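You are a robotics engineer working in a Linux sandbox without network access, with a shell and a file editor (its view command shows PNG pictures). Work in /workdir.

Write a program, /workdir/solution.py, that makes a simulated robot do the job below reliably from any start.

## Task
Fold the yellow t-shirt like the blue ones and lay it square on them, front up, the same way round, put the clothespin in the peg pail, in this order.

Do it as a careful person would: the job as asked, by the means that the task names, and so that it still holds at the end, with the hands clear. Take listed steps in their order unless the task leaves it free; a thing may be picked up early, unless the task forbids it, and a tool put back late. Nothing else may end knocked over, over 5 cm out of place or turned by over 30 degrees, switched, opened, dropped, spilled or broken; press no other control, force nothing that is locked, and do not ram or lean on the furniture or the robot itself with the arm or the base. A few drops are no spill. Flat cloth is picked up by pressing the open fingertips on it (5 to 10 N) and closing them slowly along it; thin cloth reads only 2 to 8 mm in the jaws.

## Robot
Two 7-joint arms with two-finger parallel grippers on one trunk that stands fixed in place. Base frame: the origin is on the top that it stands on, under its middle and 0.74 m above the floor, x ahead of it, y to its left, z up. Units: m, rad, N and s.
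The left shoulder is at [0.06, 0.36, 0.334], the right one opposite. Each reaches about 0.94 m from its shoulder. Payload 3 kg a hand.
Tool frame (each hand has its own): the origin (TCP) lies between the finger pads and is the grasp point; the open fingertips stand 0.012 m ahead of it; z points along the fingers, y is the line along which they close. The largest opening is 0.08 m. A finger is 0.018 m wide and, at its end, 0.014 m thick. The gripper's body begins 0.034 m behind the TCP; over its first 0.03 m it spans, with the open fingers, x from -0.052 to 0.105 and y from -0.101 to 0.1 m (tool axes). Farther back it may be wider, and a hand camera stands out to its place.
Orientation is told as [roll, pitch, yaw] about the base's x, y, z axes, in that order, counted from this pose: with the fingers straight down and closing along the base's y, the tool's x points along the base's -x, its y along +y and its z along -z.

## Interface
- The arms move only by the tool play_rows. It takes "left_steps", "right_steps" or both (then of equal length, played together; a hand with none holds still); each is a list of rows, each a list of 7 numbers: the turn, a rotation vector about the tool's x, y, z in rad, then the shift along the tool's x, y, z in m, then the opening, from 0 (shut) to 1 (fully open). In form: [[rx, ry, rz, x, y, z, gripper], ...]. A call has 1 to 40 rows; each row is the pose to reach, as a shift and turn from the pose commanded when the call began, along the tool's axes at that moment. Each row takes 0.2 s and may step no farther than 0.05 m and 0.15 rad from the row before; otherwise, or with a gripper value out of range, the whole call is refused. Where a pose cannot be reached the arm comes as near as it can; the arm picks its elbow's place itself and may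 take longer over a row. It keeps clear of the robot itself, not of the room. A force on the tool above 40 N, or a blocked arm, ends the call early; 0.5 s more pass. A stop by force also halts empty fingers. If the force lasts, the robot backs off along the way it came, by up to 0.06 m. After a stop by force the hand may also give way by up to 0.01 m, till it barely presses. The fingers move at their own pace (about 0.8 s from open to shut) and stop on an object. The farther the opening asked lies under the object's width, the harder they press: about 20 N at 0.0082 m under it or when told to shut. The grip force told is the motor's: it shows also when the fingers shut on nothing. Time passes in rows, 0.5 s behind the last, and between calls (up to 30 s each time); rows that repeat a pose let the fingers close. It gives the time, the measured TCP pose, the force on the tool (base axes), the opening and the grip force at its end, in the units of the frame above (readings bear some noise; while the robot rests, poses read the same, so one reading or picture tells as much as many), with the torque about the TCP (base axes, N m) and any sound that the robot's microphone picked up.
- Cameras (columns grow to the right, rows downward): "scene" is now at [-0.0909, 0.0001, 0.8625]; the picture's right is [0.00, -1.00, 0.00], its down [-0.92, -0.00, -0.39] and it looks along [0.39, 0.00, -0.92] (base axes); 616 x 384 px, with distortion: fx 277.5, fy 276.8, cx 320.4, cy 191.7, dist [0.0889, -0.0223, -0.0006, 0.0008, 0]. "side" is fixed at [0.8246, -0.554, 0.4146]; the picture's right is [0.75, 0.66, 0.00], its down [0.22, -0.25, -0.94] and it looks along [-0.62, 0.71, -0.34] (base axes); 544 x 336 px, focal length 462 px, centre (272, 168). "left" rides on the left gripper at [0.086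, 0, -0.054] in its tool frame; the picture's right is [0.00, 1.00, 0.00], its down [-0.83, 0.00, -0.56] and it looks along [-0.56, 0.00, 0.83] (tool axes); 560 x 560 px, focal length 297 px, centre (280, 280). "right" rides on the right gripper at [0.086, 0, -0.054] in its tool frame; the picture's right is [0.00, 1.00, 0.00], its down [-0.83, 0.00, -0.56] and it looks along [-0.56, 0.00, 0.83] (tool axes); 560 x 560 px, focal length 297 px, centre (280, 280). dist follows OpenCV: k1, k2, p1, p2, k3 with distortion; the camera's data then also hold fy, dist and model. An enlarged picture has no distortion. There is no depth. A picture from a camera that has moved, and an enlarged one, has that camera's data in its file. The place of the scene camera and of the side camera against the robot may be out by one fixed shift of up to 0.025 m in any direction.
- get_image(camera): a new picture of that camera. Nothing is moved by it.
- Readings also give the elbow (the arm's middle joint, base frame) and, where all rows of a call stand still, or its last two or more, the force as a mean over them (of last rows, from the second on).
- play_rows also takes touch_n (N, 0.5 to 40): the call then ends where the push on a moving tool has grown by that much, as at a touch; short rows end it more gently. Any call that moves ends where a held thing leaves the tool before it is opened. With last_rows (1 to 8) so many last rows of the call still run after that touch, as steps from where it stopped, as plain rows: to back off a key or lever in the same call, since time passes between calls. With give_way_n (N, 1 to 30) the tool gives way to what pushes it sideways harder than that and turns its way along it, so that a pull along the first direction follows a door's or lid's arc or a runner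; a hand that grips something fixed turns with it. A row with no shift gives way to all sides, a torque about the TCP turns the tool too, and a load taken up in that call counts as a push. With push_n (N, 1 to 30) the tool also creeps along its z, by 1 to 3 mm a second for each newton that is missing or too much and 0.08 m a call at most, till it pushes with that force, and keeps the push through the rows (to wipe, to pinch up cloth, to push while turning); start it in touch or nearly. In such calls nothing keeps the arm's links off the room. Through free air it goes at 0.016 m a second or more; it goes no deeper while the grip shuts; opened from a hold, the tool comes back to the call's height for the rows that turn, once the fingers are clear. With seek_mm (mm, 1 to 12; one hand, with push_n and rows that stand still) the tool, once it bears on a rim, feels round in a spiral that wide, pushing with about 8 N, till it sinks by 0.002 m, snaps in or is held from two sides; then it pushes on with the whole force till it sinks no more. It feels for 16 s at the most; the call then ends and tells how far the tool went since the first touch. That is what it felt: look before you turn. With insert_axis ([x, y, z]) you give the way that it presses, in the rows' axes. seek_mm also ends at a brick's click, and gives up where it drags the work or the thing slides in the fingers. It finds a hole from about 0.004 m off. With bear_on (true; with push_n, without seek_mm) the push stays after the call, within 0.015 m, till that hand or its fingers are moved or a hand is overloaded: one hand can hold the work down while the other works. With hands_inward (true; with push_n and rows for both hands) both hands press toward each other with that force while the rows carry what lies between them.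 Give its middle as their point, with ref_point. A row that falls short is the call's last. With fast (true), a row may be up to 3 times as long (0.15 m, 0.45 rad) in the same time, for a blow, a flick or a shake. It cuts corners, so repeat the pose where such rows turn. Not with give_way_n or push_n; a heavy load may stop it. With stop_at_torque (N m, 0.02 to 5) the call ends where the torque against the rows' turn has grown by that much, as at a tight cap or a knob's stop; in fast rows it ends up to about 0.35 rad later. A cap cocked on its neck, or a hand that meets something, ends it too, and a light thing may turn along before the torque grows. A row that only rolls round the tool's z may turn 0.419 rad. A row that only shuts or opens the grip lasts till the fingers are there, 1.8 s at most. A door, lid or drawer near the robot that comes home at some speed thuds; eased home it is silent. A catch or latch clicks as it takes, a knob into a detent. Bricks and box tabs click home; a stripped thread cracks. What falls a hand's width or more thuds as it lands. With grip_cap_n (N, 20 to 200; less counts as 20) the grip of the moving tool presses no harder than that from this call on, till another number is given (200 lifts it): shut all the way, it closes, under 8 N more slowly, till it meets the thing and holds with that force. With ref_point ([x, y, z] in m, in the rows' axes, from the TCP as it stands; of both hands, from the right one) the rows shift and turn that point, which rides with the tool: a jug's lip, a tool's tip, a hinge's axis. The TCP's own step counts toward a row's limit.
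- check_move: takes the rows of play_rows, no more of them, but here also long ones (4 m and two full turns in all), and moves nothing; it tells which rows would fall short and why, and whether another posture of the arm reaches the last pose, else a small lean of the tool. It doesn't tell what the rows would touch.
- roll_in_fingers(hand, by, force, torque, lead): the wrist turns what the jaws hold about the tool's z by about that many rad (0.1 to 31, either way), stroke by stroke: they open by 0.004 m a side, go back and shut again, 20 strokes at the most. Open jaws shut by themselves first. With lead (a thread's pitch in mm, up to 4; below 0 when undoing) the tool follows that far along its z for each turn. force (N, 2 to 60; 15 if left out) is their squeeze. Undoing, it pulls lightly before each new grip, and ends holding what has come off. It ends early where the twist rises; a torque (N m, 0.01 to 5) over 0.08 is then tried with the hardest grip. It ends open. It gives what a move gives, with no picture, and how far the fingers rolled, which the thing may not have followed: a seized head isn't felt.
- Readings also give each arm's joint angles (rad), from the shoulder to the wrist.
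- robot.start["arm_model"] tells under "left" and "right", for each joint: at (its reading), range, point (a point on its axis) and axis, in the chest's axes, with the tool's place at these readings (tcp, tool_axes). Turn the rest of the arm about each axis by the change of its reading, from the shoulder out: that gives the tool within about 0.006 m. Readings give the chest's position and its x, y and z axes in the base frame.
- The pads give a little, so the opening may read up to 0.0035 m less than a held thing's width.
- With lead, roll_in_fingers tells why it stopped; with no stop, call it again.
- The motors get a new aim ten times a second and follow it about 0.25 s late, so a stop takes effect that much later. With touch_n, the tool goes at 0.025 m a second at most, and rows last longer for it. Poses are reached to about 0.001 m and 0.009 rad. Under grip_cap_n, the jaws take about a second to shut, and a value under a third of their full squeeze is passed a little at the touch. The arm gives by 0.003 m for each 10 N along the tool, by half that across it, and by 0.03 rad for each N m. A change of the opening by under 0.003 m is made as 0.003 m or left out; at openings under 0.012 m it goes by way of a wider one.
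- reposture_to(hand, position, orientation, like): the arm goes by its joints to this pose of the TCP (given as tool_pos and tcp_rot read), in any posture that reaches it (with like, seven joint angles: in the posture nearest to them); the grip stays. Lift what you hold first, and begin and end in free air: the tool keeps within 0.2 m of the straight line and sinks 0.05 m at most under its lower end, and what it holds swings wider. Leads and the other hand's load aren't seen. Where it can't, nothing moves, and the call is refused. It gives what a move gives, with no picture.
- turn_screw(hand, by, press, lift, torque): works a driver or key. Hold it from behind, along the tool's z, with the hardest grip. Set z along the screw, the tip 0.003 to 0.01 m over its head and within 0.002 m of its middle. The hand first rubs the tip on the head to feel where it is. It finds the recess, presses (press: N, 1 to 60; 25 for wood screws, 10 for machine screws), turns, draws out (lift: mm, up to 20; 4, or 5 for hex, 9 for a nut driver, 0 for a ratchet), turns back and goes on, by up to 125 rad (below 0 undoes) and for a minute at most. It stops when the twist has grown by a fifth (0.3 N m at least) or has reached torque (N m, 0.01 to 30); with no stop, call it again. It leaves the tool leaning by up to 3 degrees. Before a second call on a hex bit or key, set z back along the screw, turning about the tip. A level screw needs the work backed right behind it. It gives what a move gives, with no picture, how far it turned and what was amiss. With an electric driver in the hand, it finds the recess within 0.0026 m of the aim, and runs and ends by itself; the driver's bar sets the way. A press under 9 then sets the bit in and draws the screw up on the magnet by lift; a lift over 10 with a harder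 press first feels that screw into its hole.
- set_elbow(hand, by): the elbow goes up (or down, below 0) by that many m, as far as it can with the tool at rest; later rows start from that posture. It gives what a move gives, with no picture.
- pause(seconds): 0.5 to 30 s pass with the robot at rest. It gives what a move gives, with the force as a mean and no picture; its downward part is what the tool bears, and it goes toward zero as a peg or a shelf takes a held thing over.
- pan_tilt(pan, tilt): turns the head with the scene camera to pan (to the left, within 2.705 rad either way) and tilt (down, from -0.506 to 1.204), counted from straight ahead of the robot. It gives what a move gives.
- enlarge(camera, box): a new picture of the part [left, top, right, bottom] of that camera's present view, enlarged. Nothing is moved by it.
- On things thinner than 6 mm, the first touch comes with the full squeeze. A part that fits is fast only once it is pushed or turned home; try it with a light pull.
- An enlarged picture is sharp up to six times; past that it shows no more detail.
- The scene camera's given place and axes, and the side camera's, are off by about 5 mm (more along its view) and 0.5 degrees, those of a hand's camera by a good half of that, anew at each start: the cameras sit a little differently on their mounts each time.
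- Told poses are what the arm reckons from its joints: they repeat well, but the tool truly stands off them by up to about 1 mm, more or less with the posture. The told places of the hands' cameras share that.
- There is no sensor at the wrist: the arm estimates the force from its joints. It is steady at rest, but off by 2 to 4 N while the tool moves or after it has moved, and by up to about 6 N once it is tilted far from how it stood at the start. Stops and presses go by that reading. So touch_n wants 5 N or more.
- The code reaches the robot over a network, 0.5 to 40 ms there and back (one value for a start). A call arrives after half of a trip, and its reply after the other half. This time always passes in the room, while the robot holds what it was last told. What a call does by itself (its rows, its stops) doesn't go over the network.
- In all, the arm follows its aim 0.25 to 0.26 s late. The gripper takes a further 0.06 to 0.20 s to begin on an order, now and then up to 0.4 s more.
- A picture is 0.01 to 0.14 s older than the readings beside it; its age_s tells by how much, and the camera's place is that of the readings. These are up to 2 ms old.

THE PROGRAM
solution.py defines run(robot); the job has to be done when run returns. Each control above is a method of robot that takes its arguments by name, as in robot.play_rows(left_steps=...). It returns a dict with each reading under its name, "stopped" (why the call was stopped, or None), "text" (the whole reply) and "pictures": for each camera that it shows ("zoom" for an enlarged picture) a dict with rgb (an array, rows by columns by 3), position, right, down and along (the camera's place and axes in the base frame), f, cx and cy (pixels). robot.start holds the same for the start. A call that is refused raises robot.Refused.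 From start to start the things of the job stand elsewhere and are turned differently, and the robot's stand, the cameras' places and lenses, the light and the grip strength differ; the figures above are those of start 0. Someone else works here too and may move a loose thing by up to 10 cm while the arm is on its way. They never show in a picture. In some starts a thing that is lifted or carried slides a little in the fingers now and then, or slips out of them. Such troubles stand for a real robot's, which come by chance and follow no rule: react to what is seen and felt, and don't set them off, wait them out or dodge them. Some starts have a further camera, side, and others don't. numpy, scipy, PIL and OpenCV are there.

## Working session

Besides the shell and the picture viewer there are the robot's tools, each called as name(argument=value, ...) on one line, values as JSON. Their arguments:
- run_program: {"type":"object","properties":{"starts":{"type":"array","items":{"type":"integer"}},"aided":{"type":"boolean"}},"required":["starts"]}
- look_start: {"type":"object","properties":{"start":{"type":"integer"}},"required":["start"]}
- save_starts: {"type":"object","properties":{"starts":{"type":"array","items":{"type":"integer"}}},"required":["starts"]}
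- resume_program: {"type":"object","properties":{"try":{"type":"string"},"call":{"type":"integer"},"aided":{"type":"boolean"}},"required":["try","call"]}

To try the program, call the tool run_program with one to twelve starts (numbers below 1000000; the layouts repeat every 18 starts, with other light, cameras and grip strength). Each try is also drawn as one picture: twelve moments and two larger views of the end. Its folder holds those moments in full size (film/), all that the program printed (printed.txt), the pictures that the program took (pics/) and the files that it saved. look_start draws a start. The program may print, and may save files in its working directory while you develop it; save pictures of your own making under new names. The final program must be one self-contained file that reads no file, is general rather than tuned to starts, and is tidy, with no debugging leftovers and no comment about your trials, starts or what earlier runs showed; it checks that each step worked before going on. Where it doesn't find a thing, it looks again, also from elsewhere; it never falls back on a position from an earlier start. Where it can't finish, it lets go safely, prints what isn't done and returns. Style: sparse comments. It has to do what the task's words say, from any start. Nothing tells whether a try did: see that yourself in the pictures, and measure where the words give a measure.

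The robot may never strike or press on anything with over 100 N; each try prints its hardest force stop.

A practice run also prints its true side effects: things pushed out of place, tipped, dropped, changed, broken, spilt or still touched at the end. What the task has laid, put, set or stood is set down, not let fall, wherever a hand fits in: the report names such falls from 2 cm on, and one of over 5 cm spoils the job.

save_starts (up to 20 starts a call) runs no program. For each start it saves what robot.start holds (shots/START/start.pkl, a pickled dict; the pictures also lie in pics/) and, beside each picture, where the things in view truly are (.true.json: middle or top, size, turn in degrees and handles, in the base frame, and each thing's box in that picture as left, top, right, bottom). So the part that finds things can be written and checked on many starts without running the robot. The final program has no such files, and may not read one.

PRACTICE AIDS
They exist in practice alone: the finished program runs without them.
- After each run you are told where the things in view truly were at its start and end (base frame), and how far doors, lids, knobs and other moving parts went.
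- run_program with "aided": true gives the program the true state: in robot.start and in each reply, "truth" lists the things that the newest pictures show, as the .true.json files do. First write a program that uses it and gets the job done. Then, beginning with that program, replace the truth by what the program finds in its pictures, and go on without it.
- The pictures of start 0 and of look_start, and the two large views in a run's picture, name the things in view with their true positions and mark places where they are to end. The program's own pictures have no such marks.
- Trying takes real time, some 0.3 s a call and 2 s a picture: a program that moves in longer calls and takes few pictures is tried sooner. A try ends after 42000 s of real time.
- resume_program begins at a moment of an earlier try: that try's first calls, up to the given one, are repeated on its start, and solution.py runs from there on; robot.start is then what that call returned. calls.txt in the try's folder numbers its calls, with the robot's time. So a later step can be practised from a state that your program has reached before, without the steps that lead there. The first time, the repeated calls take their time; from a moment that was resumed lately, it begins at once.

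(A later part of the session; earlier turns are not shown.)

```bash
cd /workdir/dev; cat src/f_pin.py; cat dry.py; cat lg.sh; cat mock.py | head -120
```

```text
# The clothespin

def comfort(hand, *points):
    """How well the worst of the points lies within this arm's range."""
    radii = np.array([np.linalg.norm(from_foot(hand, point)) for point in points])
    return np.minimum(radii - 0.2, 0.84 - radii).min()


def likely(hand, pose):
    """Whether the pose is near enough to the arm's range to be worth asking about."""
    twist = (pose[5] - heading(from_foot(hand, pose))) * (1 if hand == "left" else -1)
    return abs(overreach(hand, pose)) < 0.015 and twist < 1.75


def toward_open(point, distance):
    return np.append(distance * unit(heading(np.array([0.55, 0.0]) - point[:2])), 0)


def entry(hand, pose):
    """A pose high up on the open side of the given one."""
    return within_reach([shifted(pose, toward_open(pose, 0.18) + (0.22 - pose[2]) * UP)], 0.33, [hand])[0]


def grasp_way(hand, pin, turn, pitch, along):
    """Entry, hover, near and grasp; jaws that stand askew open wider, and turn the pin in line as they close."""
    z = 0.0015 + 0.012 * np.cos(pitch) + 0.009 * abs(np.sin(pitch))
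    grasp = pose_at(hand, pin.at(along, 0, z), pin.angle + turn, pitch, 0.034 + 0.03 * abs(np.sin(turn)))
    back = -axes_of(grasp)[:, 2]
    hover = within_reach([shifted(grasp, 0.06 * back)], 0, [hand])[0]
    return np.array([entry(hand, grasp), hover, shifted(grasp, 0.016 * back), grasp])


class Tidying:
    def __init__(self, arms, room):
        self.arms, self.room, self.barred = arms, room, None

    def pin_places(self):
        room = self.room
        return room.on_table(0.01) & (distance_from(room.pail) > PAIL_RADIUS - 0.015) & ~room.pile.mask

    def search(self):
        room, seen = self.room, []
        for cameras in room.stations():
            seen += cameras
            pail = find_pail(seen, room.on_table(0))
            if pail is None:
                continue
            room.pail = pail
            for camera in sorted(seen, key=lambda one: one["position"][2]):
                pin = find_pin(camera, self.pin_places())
                if pin:
                    return pin
        if pail is None:
            raise Failed("the pail is nowhere to be seen")
        return None

    def make_room(self, hand, far):
        """Turns the other arm away, but not as far as the wall."""
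        if hand == "left":
            return self.arms.sweep([0.0], np.pi, ["right"])
        ahead = [bearing for bearing in np.arange(0.3, far + 0.01, 0.1)
                 if self.room.table.local(SHOULDER["left"][:2] + 0.48 * unit(bearing))[0] > 0.15 - TABLE_DEPTH]
        return self.arms.sweep([max(ahead, default=0.3)], np.pi, ["left"])

    def clear(self, hand, way, heights):
        dense = self.arms.filled(way, [hand], 0.02)[:, 0]
        return all(pose[2] >= lowest(pose, heights, HAND) for pose in dense) and self.arms.reaches(way, [hand])

    def choose_grasp(self, hand, pin):
        heights, rated = self.room.heights(), []
        for turn, flip, pitch, along in itertools.product(np.linspace(-1, 1, 11), (0, np.pi), (-0.35, 0, 0.3, 0.6, 0.75), (-0.02, 0, 0.02)):
            grasp = grasp_way(hand, pin, turn + flip, pitch, along)[-1]
            space = lookup(FROM_ROBOT, grasp[:3] + BODY @ axes_of(grasp).T).min()
            hanging = along * np.cos(flip) * np.sin(min(pitch, 0.6))
            if likely(hand, grasp) and space > -0.02 and (along == 0 or abs(turn) < 0.5):
                cost = abs(turn) - 8 * min(space, 0.07) - 25 * hanging + 5 * abs(along) + 0.2 * abs(pitch)
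                rated.append((cost + 40 * abs(overreach(hand, grasp)), (turn + flip, pitch, along)))
        for _, grip in sorted(rated):
            if self.clear(hand, grasp_way(hand, pin, *grip), heights):
                note("grasp", hand=hand, grip=np.array(grip))
                return grip
        return None

    def pick(self, hand, pin, grip):
        """Takes the pin; gives its two ends in tool axes, and the pitch at which it lies level."""
        arms = self.arms
        for _ in range(4):
            way = grasp_way(hand, pin, *grip)
            arms.go(way[:2], [hand])
            seen = find_pin(arms.picture(hand), self.pin_places())
            if seen is None:
                arms.go(way[:1], [hand])
                raise Failed("the clothespin is no longer where it was")
            shift = np.linalg.norm(seen.origin - pin.origin)
            pin = Frame(seen.origin, pin.angle + wrap(2 * (seen.angle - pin.angle)) / 2)
            note("pin", at=pin.origin, angle=np.degrees(pin.angle), shift=shift)
            if shift < 0.025 and self.clear(hand, grasp_way(hand, pin, *grip)[1:], self.room.heights()):
                break
            arms.go(way[:1], [hand])
            grip = self.choose_grasp(hand, pin)
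            if grip is None:
                raise Failed("the clothespin is out of this hand's reach")
        else:
            raise Failed("the clothespin doesn't stay put")
        way = grasp_way(hand, pin, *grip)
        grasp = way[-1]
        arms.go(way[1:3], [hand], step=0.03, slack=0.008)
        arms.go([grasp], [hand], step=0.005, slack=0.005, touch_n=15)
        arms.go([shifted(grasp, 0, opening) for opening in (0.02, 0)], [hand])
        snap(self, "pin grasped")
        arms.go(shifted(way[2::-1], 0, 0), [hand], step=0.03)
        if not arms.holds(hand, 0.005):
            raise Failed("the fingers missed the clothespin")
        along = -grip[2] * np.sign(np.cos(grip[0])) + np.array([-0.5, 0.5]) * PIN_LENGTH
        return np.array([np.append(one * unit(grasp[5]), 0.005 - grasp[2]) for one in along]) @ axes_of(grasp), grip[1]

    def way_into_pail(self, hand, ends):
        """Entry, hover and the pose that brings the pin closest to the pail's bottom."""
        heights, rated = self.room.heights(), []
        for yaw, pitch, roll, aside in itertools.product(np.arange(12) * np.pi / 6, (-0.2, 0, 0.2, 0.4, 0.6), (-0.2, 0, 0.2), (0, 0.012)):
            pose = pose_at(hand, np.append(self.room.pail, 0), yaw, pitch, 0, roll)
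            pin = ends @ axes_of(pose).T
            pose[:2] += toward_open(pose, aside)[:2] - 0.7 * pin[:, :2].mean(0)
            pose[2] = max(lowest(pose, heights, BODY) + 0.001, 0.012 - pin[:, 2].min())
            hover = shifted(pose, (PAIL_TOP + 0.018 - pose[2] - min(pin[:, 2].min(), -0.012)) * UP)
            if likely(hand, pose) and likely(hand, hover):
                space = lookup(FROM_ROBOT, pose[:3] + BODY @ axes_of(pose).T).min()
                cost = pose[2] + pin[:, 2].mean() + 0.3 * aside - 0.1 * min(space, 0.12)
                rated.append((cost, np.array([entry(hand, pose), hover, pose])))
        for _, way in sorted(rated, key=lambda one: one[0])[:90]:
            if self.arms.reaches(way, [hand]):
                note("release", fall=way[-1, 2] + (ends @ axes_of(way[-1]).T)[:, 2].mean(), pose=way[-1])
                return way
        self.barred = hand
        raise Failed("this hand doesn't reach the pail")

    def over_pail(self, hand, ends):
        """Brings the hand over the pail, wherever that stands now, and gives the way into it."""
        arms, room = self.arms, self.room
        for _ in range(4):
            way = self.way_into_pail(hand, ends)
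            arms.go(way[:2], [hand], step=0.035)
            pail = find_pail([arms.picture(hand)], distance_from(room.pail) < 0.14)
            snap(self, "over pail")
            if pail is not None and np.linalg.norm(pail - room.pail) < 0.025:
                nearby = shifted(way, np.append(pail - room.pail, 0))
                if arms.reaches(nearby[1:], [hand]):
                    room.pail = pail
                    return nearby
            arms.go(way[:1], [hand])
            if pail is None:
                pail = find_pail([room.scene()] + [arms.picture(one) for one in HANDS], room.on_table(0))
            if pail is None:
                raise Failed("the pail is no longer where it was")
            room.pail = pail
        raise Failed("the pail doesn't stay put")

    def check_pail(self, hand, way):
        self.arms.go(shifted(way[1:2], 0, 0.028), [hand], step=0.025)
        inside = pin_in_pail(self.arms.picture(hand), self.room.pail)
        self.arms.go(shifted(way[:1], 0, 0.028), [hand])
        if not inside:
            raise Failed("the clothespin doesn't show in the pail")

    def deliver(self, hand, ends):
        arms = self.arms
        way = self.over_pail(hand, ends)
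        arms.go([way[1], shifted(way[2], 0.02 * UP)], [hand], step=0.02, slack=0.008)
        arms.go([way[2]], [hand], step=0.008, slack=0.008)
        arms.go([shifted(way[2], 0, 0.028)] * 2, [hand])
        self.check_pail(hand, way)

    def set_down(self, hand, pitch):
        """Lays the pin on the open table, for another try."""
        arms, spot = self.arms, self.room.open_spot
        way = shifted(grasp_way(hand, Frame(spot, heading(from_foot(hand, spot))), 0, pitch, 0), 0.002 * UP, 0)
        now = arms.pose(hand)
        arms.go([shifted(now, max(0.16 - now[2], 0) * UP), entry(hand, now), *way[:3]], [hand], slack=0.1)
        arms.go([way[3]], [hand], step=0.005, touch_n=10)
        arms.go(shifted(way[[3, 3, 2, 1]], 0, 0.03), [hand])

    def put_away(self):
        pin = self.search()
        if pin is None:
            hand = max(HANDS, key=lambda one: comfort(one, self.room.pail))
            self.make_room(hand, 0.5)
            return self.check_pail(hand, self.over_pail(hand, np.zeros((2, 3))))
        for hand in sorted(HANDS, key=lambda one: (one == self.barred, -comfort(one, pin.origin, self.room.pail))):
            self.make_room(hand, 1.3)
            grip = self.choose_grasp(hand, pin)
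            if grip is not None:
                break
            self.arms.sweep((0.0, 0.3), np.pi)
        else:
            raise Failed("neither hand reaches the clothespin")
        ends, pitch = self.pick(hand, pin, grip)
        try:
            self.make_room(hand, 0.5)
            return self.deliver(hand, ends)
        except Failed:
            if self.arms.holds(hand, 0.005):
                self.set_down(hand, pitch)
            raise

def run(robot):
    setup(robot)
    arms = Arms(robot); room = Room(arms); job = Folding(arms, room)
    shirt, mask, free = room.survey()
    strip0, side, order = choose_place(shirt, free, room.obstacles(), clearance(room.pile.mask))
    rng = np.random.default_rng(int(1e4 * abs(strip0.origin[0] + robot.start["left_tool_pos"][0])))
    class B: length, width = 0.213, 0.182
    def Q(): return " | ".join(" ".join("%4.1f" % x for x in arms.state[h + "_joint angles"]) for h in HANDS)
    def who(way):
        if arms.reaches(way): return "ok"
        t = arms.text
        return "".join(h[0] for h in HANDS if h + " hand would fall short" in t) + ("*" if "other arm" in t else "")
    TILTS = (-0.55, -0.3, 0, 0.3)
    for cycle, come in enumerate((-0.12, -0.35, 0.25, -0.12, -0.35, 0.25)):
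        strip = strip0.moved(*rng.normal(0, 0.008, 2), rng.normal(0, 0.02))
        frame = strip.moved(0.325, 0, np.pi); outer, pleat, hang = -0.11, 0.05, 0.181
        spread, lean = STANCES[0]; w = (spread, -spread)
        try:
            arms.home() if cycle else None
            arms.visit(within_reach(pair(*[Frame(frame.origin, wrap(frame.angle + np.pi / 2, np.pi / 2)).at(s * 0.16, 0, 0.35) for s in (1, -1)], opening=0.036)))
            grasp = side_by_side(frame, outer + pleat / 2, w, 0.032, lean, -0.12, pleat)
            high = side_by_side(frame, outer + pleat / 2, w, 0.028, lean, come, pleat)
            job.approach(high)
            arms.go([within_reach(shifted(high, h * UP), 0, least=least) for h, least in ((0.09, 0.28), (0.05, 0.26))])
            def way(tilt):
                pts = [within_reach(side_by_side(frame, u, w, z, lean, np.multiply(tilt, k)), 0) for u, z, k in ((outer + 0.055, 0.07, 0.7), (outer + 0.1, 0.11, 1), (outer + pleat + 0.6 * hang, 0.015 + hang, 1), (outer + pleat + 0.75 * hang, 0.29, 0.7))]
                lay = job.laying(B, hang, spread, lean, 0.1, 0.008, 0.008)
                return pts + swing(pts[-1], within_reach(lay[0]))
            down = [shifted(grasp, 0.022 * UP), shifted(grasp, 0.006 * UP), grasp]
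            pre = [who(down + way(t)) for t in TILTS]
            arms.go(down, slack=0.01)
            post = [who(way(t)) for t in TILTS]
            print("DRY come", come, "pre", pre, "post", post, Q())
            if "ok" in post:
                wy = way(TILTS[post.index("ok")])
                arms.go(wy[:2], step=0.03); arms.go(wy[2:4], step=0.035); arms.go(wy[4:], step=0.04)
                print("DRY   done", Q())
        except arms.errors as e:
            print("DRY   FAILED", come, e, Q())
#!/bin/bash
r=$1; shift; for s in "$@"; do echo "=== $s"; grep -v "^t=\|^    [lr] \|^-- \|## check\|pin?\|## pile\|## room\|## plan\|## variant\|## side\|## half\|## pail" /workdir/runs/${r}_start$s/log.txt | awk '!/moved\?/ || substr($3,7)+0>4' | cut -c1-170; done
import sys, os, io, contextlib, numpy as np, cv2
import cam as C
from scipy.spatial.transform import Rotation as Rot
src=open('/workdir/solution.py').read(); M={}; exec(compile(src,'solution.py','exec'),M)
globals().update({k:v for k,v in M.items() if not k.startswith('__')})
M['pin_in_pail']=lambda *a:True; M['keep']=lambda *a:None; M['snap']=lambda *a:None; M['show']=lambda *a:None; M['trace']=lambda *a:None
SHAPE=[(0,0),(-.012,.062),(.03,.155),(.088,.252),(.175,.207),(.16,.166),(.435,.1665)]
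def stretch(hand,pose):
    along = axes_of(pose)[:, 2]; offset = pose[:3] - 0.207 * along - SHOULDER[hand]
    return np.hypot(offset @ along, np.linalg.norm(np.cross(offset, along)) - 0.088)
class Mock:
    mock=1
    def check_move(s,**k):
        assert all(len(v)<=40 for v in k.values()); return dict(text='every row is in reach')
    def reposture_to(s,hand,position,orientation,like):
        s.st=dict(s.st,**{hand+'_tool_pos':position,hand+'_tcp_rot':orientation}); return s.st
    class Refused(Exception): pass
    def __init__(s,i):
        s.start=C.start(i); s.t=C.truth(i); s.st={k:v for k,v in s.start.items() if k!='pictures'}; s.time=0
        c=np.array(s.t['shirt']['own_corners']); n=np.array(s.t['shirt']['neck']); f=Frame(n,heading((c[0]+c[1])/2-n))
        s.cloth=[f.at(u,w,0.003) for u,w in SHAPE]+[f.at(u,-w,0.003) for u,w in SHAPE[::-1]]
        s.pile=Frame(s.t['pile']['centre'],np.radians(s.t['pile']['yaw']-90))
        v=View(s.start['pictures']['scene'],0); s.B=s.t['shirt']['neck'][1]>0.1
        s.worst={h:[9,0] for h in HANDS}; s.stage=''; s.log=[]; s.head=s.start['pictures']['scene']
    def cam(s,name):
        if name=='scene': c=dict(s.head)
        else:
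            R=axes_of(np.r_[0,0,0,s.st[name+'_tcp_rot']]); p=np.array(s.st[name+'_tool_pos'])
            c=dict(position=p+R@[0.086,0,-0.054],right=R@[0,1,0],down=R@[-0.829,0,-0.559],along=R@[-0.559,0,0.829],f=297,cx=280,cy=280,rgb=np.zeros((560,560,3)))
        im=np.zeros(c['rgb'].shape,np.uint8); im[:]=(170,160,150)
        def poly(P,col):
            P=np.array(P,float); P=np.vstack([np.linspace(a,b,30) for a,b in zip(P,np.roll(P,-1,0))])
            d=P-c['position']; dep=np.maximum(d@c['along'],0.02)
            px=project(c,P) if c.get('dist') is not None else np.stack([280+297*(d@c['right'])/dep,280+297*(d@c['down'])/dep],-1)-0.5
            px=px[~((px[:,0]==-9)&(px[:,1]==-9))]
            if len(px)>2: cv2.fillPoly(im,[np.round(px*16).astype(np.int32)],col,cv2.LINE_AA,4)
        T=Frame((0,0),np.radians(-46)) if s.B else Frame((0,0),0)
        poly([T.at(u,w) for u,w in ([(-.35,-.5),(.41,-.5),(.41,1),(-.35,1)] if s.B else [(-.09,-.72),(.665,-.72),(.665,.58),(-.09,.58)])],(105,130,112))
        poly([s.pile.at(a*.11,b*.087,0.04) for a,b in [(1,1),(1,-1),(-1,-1),(-1,1)]],(75,105,145))
        poly([s.pile.at(-.075+.015*np.cos(a),.04*np.sin(a),0.04) for a in np.arange(0,6.28,.5)],(45,65,90))
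        pc=s.t['pail']['centre']
        for z in np.linspace(0,.085,9): poly([[pc[0]+(.045+z*.176)*np.cos(a),pc[1]+(.045+z*.176)*np.sin(a),z] for a in np.arange(0,6.28,.3)],(180,175,168))
        pf=Frame(s.t['pin']['centre'],np.radians(s.t['pin']['yaw']))
        poly([pf.at(a*.036,b*.006,0.008) for a,b in [(1,1),(1,-1),(-1,-1),(-1,1)]],(170,125,85))
        poly(s.cloth,(200,160,65)); c['rgb']=im; return c
    def get_image(s,camera): return dict(s.st,pictures={camera:s.cam(camera)})
    def play_rows(s,left_steps=None,right_steps=None,**kw):
        st=dict(s.st); seq={}
        for h,rows in (('left',left_steps),('right',right_steps)):
            p0=np.array(st[h+'_tool_pos']); R0=axes_of(np.r_[0,0,0,st[h+'_tcp_rot']])
            if not rows: seq[h]=[np.r_[p0,st[h+'_tcp_rot'],0]]*40; continue
            assert len(rows)<=40; n=len(rows); pp,RR=p0,R0; seq[h]=[]
            for r in rows:
                p=p0+R0@r[3:6]; R=R0@Rot.from_rotvec(r[:3]).as_matrix()
                assert np.linalg.norm(p-pp)<=0.05 and Rot.from_matrix(RR.T@R).magnitude()<=0.15,(h,np.linalg.norm(p-pp),Rot.from_matrix(RR.T@R).magnitude())
                pp,RR=p,R; e=Rot.from_matrix(R@np.diag([-1.,1,-1])).as_euler('xyz'); P=np.r_[p,e,r[6]]; seq[h].append(P)
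                d=stretch(h,P); rad=np.linalg.norm(from_foot(h,P)); rel=np.degrees(pose_at(h,p,e[2])[5]-heading(from_foot(h,P)))*(1 if h=='right' else -1)
                if d<0.225 or d>0.712 or rel<-110 or rel>200: s.log.append((s.stage,h,round(d,3),round(rad,3),round(rel),P[:6].round(2).tolist()))
            st[h+'_tool_pos']=list(p); st[h+'_tcp_rot']=list(e); st[h+'_opening']=max(0.011,r[6]*0.08)
        for a,b in list(zip(seq['left'],seq['right']))[:n]:
            g=min(np.linalg.norm(a[:3]-0.25*axes_of(a)[:,2]-b[:3]+0.25*axes_of(b)[:,2])-0.235,np.linalg.norm(a[:3]-b[:3])-0.12)
            if g<0: s.log.append((s.stage,'hands',round(g,3)))
        s.time+=0.2*n+0.5; st['time']=s.time; s.st=st; return st
def test(i):
    r=Mock(i); arms=Arms(r); room=Room(arms); job=Folding(arms,room); tid=Tidying(arms,room)
    def stage(n,o=job): r.stage=n; t=r.time; getattr(o,n)(); return round(r.time-t,1)
    T=[stage('turn_over')]
    f,sd,h=job.strip,job.side,M['HALF']
    r.cloth=[f.at(u,sd*w,0.003) for u,w in SHAPE+[(.435,-h),(0.003,-h),(-.012,-.062)]]
    T+=[stage('fold_side')]
    r.cloth=[f.at(u,w,0.005) for u,w in [(0,0),(-.012,.062),(.003,h),(.435,h),(.435,-h),(.003,-h),(-.012,-.062)]]
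    T+=[stage('fold_half')]
    r.cloth=[f.at(u,w,0.01) for u,w in [(.215,h),(.435,h),(.435,-h),(.215,-h)]]
    go=job.arms.let_go
    def lg(*a,**k):
        r.cloth=[r.pile.at(a_*.11,b*h,0.055) for a_,b in [(1,1),(1,-1),(-1,-1),(-1,1)]]; return go(*a,**k)
    job.arms.let_go=lg
    VAR["behind"]=2
    T+=[stage('lay_on_pile'),stage('check_pile'),stage('put_away',tid)]
    room.withdraw()
    print(i,'times',T)
    seen={}
    for l in r.log: seen.setdefault(l[:2],[]).append(l)
    for k,v in seen.items(): print('    ',len(v),min(v,key=lambda l:l[2]) if v[0][2]<0.5 else max(v,key=lambda l:l[2]))
    return r,job
if __name__=='__main__':
    if len(sys.argv)>2 or len(sys.argv)==1: M['note']=lambda tag,**k: (note(tag,**k) if tag in os.environ.get('TAGS','').split() else None)
    for i in ([int(a) for a in sys.argv[1:]] or range(18)): test(i)
```

```bash
cd /workdir/dev; for s in 3 8 2 7 10 11 13; do echo == $s; grep "## lay \|## laid\|## bundle\|show .* bundle\|show .* laid" ../runs/021_start$s/log.txt; done; ls ../runs/021_start3 | head -50
```

```text
== 3
-- show 11 bundle frame [0.358, 0.03] 324.5
## bundle length=0.210 width=0.175
## lay first=(0, 0, 0) beyond=0.000
-- show 16 laid frame [0.52, 0.276] 350.7
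## laid length=0.212 width=0.177 off=[-0.004, -0.001] turn=-1.881 pile=[0.211, 0.186]
== 8
-- show 9 bundle frame [0.341, 0.004] 326.2
## bundle length=0.215 width=0.188
## lay first=(0, 0, 0) beyond=0.000
-- show 14 laid frame [0.478, 0.311] 331.3
## laid length=0.215 width=0.190 off=[-0.008, -0.001] turn=-3.549 pile=[0.214, 0.189]
== 2
-- show 8 bundle frame [0.341, -0.04] 42.8
## bundle length=0.217 width=0.182
## lay first=(0, 0, 0) beyond=0.000
-- show 13 laid frame [0.665, 0.338] 329.0
## laid length=0.223 width=0.184 off=[-0.009, 0.002] turn=-1.689 pile=[0.212, 0.187]
== 7
-- show 8 bundle frame [0.359, -0.033] 40.7
## bundle length=0.208 width=0.179
## lay first=(0, 0, 0) beyond=0.000
-- show 13 laid frame [0.701, 0.365] 326.7
## laid length=0.208 width=0.178 off=[-0.009, -0.004] turn=-3.706 pile=[0.213, 0.186]
== 10
-- show 8 bundle frame [0.348, -0.035] 41.7
## bundle length=0.206 width=0.185
## lay first=(0, 0.012, 0.016) beyond=0.002
-- show 13 laid frame [0.602, 0.413] 301.9
## laid length=0.212 width=0.185 off=[0.009, -0.01] turn=-4.598 pile=[0.21, 0.186]
== 11
-- show 8 bundle frame [0.357, -0.045] 40.7
## bundle length=0.215 width=0.175
## lay first=(0.2, 0.004, 0) beyond=0.000
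-- show 13 laid frame [0.683, 0.397] 336.5
## laid length=0.211 width=0.180 off=[-0.003, -0.006] turn=-4.799 pile=[0.213, 0.187]
== 13
-- show 8 bundle frame [0.362, -0.054] 39.8
## bundle length=0.214 width=0.182
-- show 10 bundle frame [0.362, -0.054] 39.9
## bundle length=0.214 width=0.182
## lay first=(0, 0, 0) beyond=0.000
-- show 15 laid frame [0.674, 0.315] 299.9
## laid length=0.211 width=0.183 off=[-0.009, -0.002] turn=-2.826 pile=[0.211, 0.187]
calls.txt
cams_01_shirt.pkl
cams_03_turned.pkl
cams_05_strip.pkl
cams_08_strip.pkl
cams_11_bundle.pkl
cams_16_laid.pkl
film
film.png
log.txt
pics
printed.txt
show_01_shirt.png
show_03_turned.png
show_05_strip.png
show_08_strip.png
show_11_bundle.png
show_16_laid.png
snap_02_pinched.png
snap_04_pinched.png
snap_06_pinched.png
snap_07_failed.png
snap_09_pinched.png
snap_10_half_over.png
snap_12_pinched.png
snap_13_peel.png
snap_14_above_pile.png
snap_15_on_pile.png
snap_17_pin_grasped.png
snap_18_over_pail.png
solution.py
```

```bash
cd /workdir/dev; cat tiles.py; python tiles.py 021 laid 400 2 3 8 2 7 10 11 13 2>&1 | tail -3
```

```text
import sys,glob,cv2,numpy as np
run,tag=sys.argv[1:3]; size=int(sys.argv[3]); cols=int(sys.argv[4]); T=[]
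for s in sys.argv[5:]:
    for f in sorted(glob.glob(f'/workdir/runs/{run}_start{s}/s[hn]*_{tag}.png'))[:1 if tag=='bundle' else 9]:
        im=cv2.imread(f); im=cv2.resize(im,(size*im.shape[1]//im.shape[0],size),interpolation=cv2.INTER_AREA)
        cv2.putText(im,s,(5,size-8),0,0.8,(0,255,255),2); T.append(im)
W=max(t.shape[1] for t in T); T=[np.pad(t,((0,0),(0,W-t.shape[1]),(0,0))) for t in T]; T+=[T[0]*0]*(-len(T)%cols)
cv2.imwrite('/workdir/pics/sheet.png',np.vstack([np.hstack(T[i:i+cols]) for i in range(0,len(T),cols)]))
```

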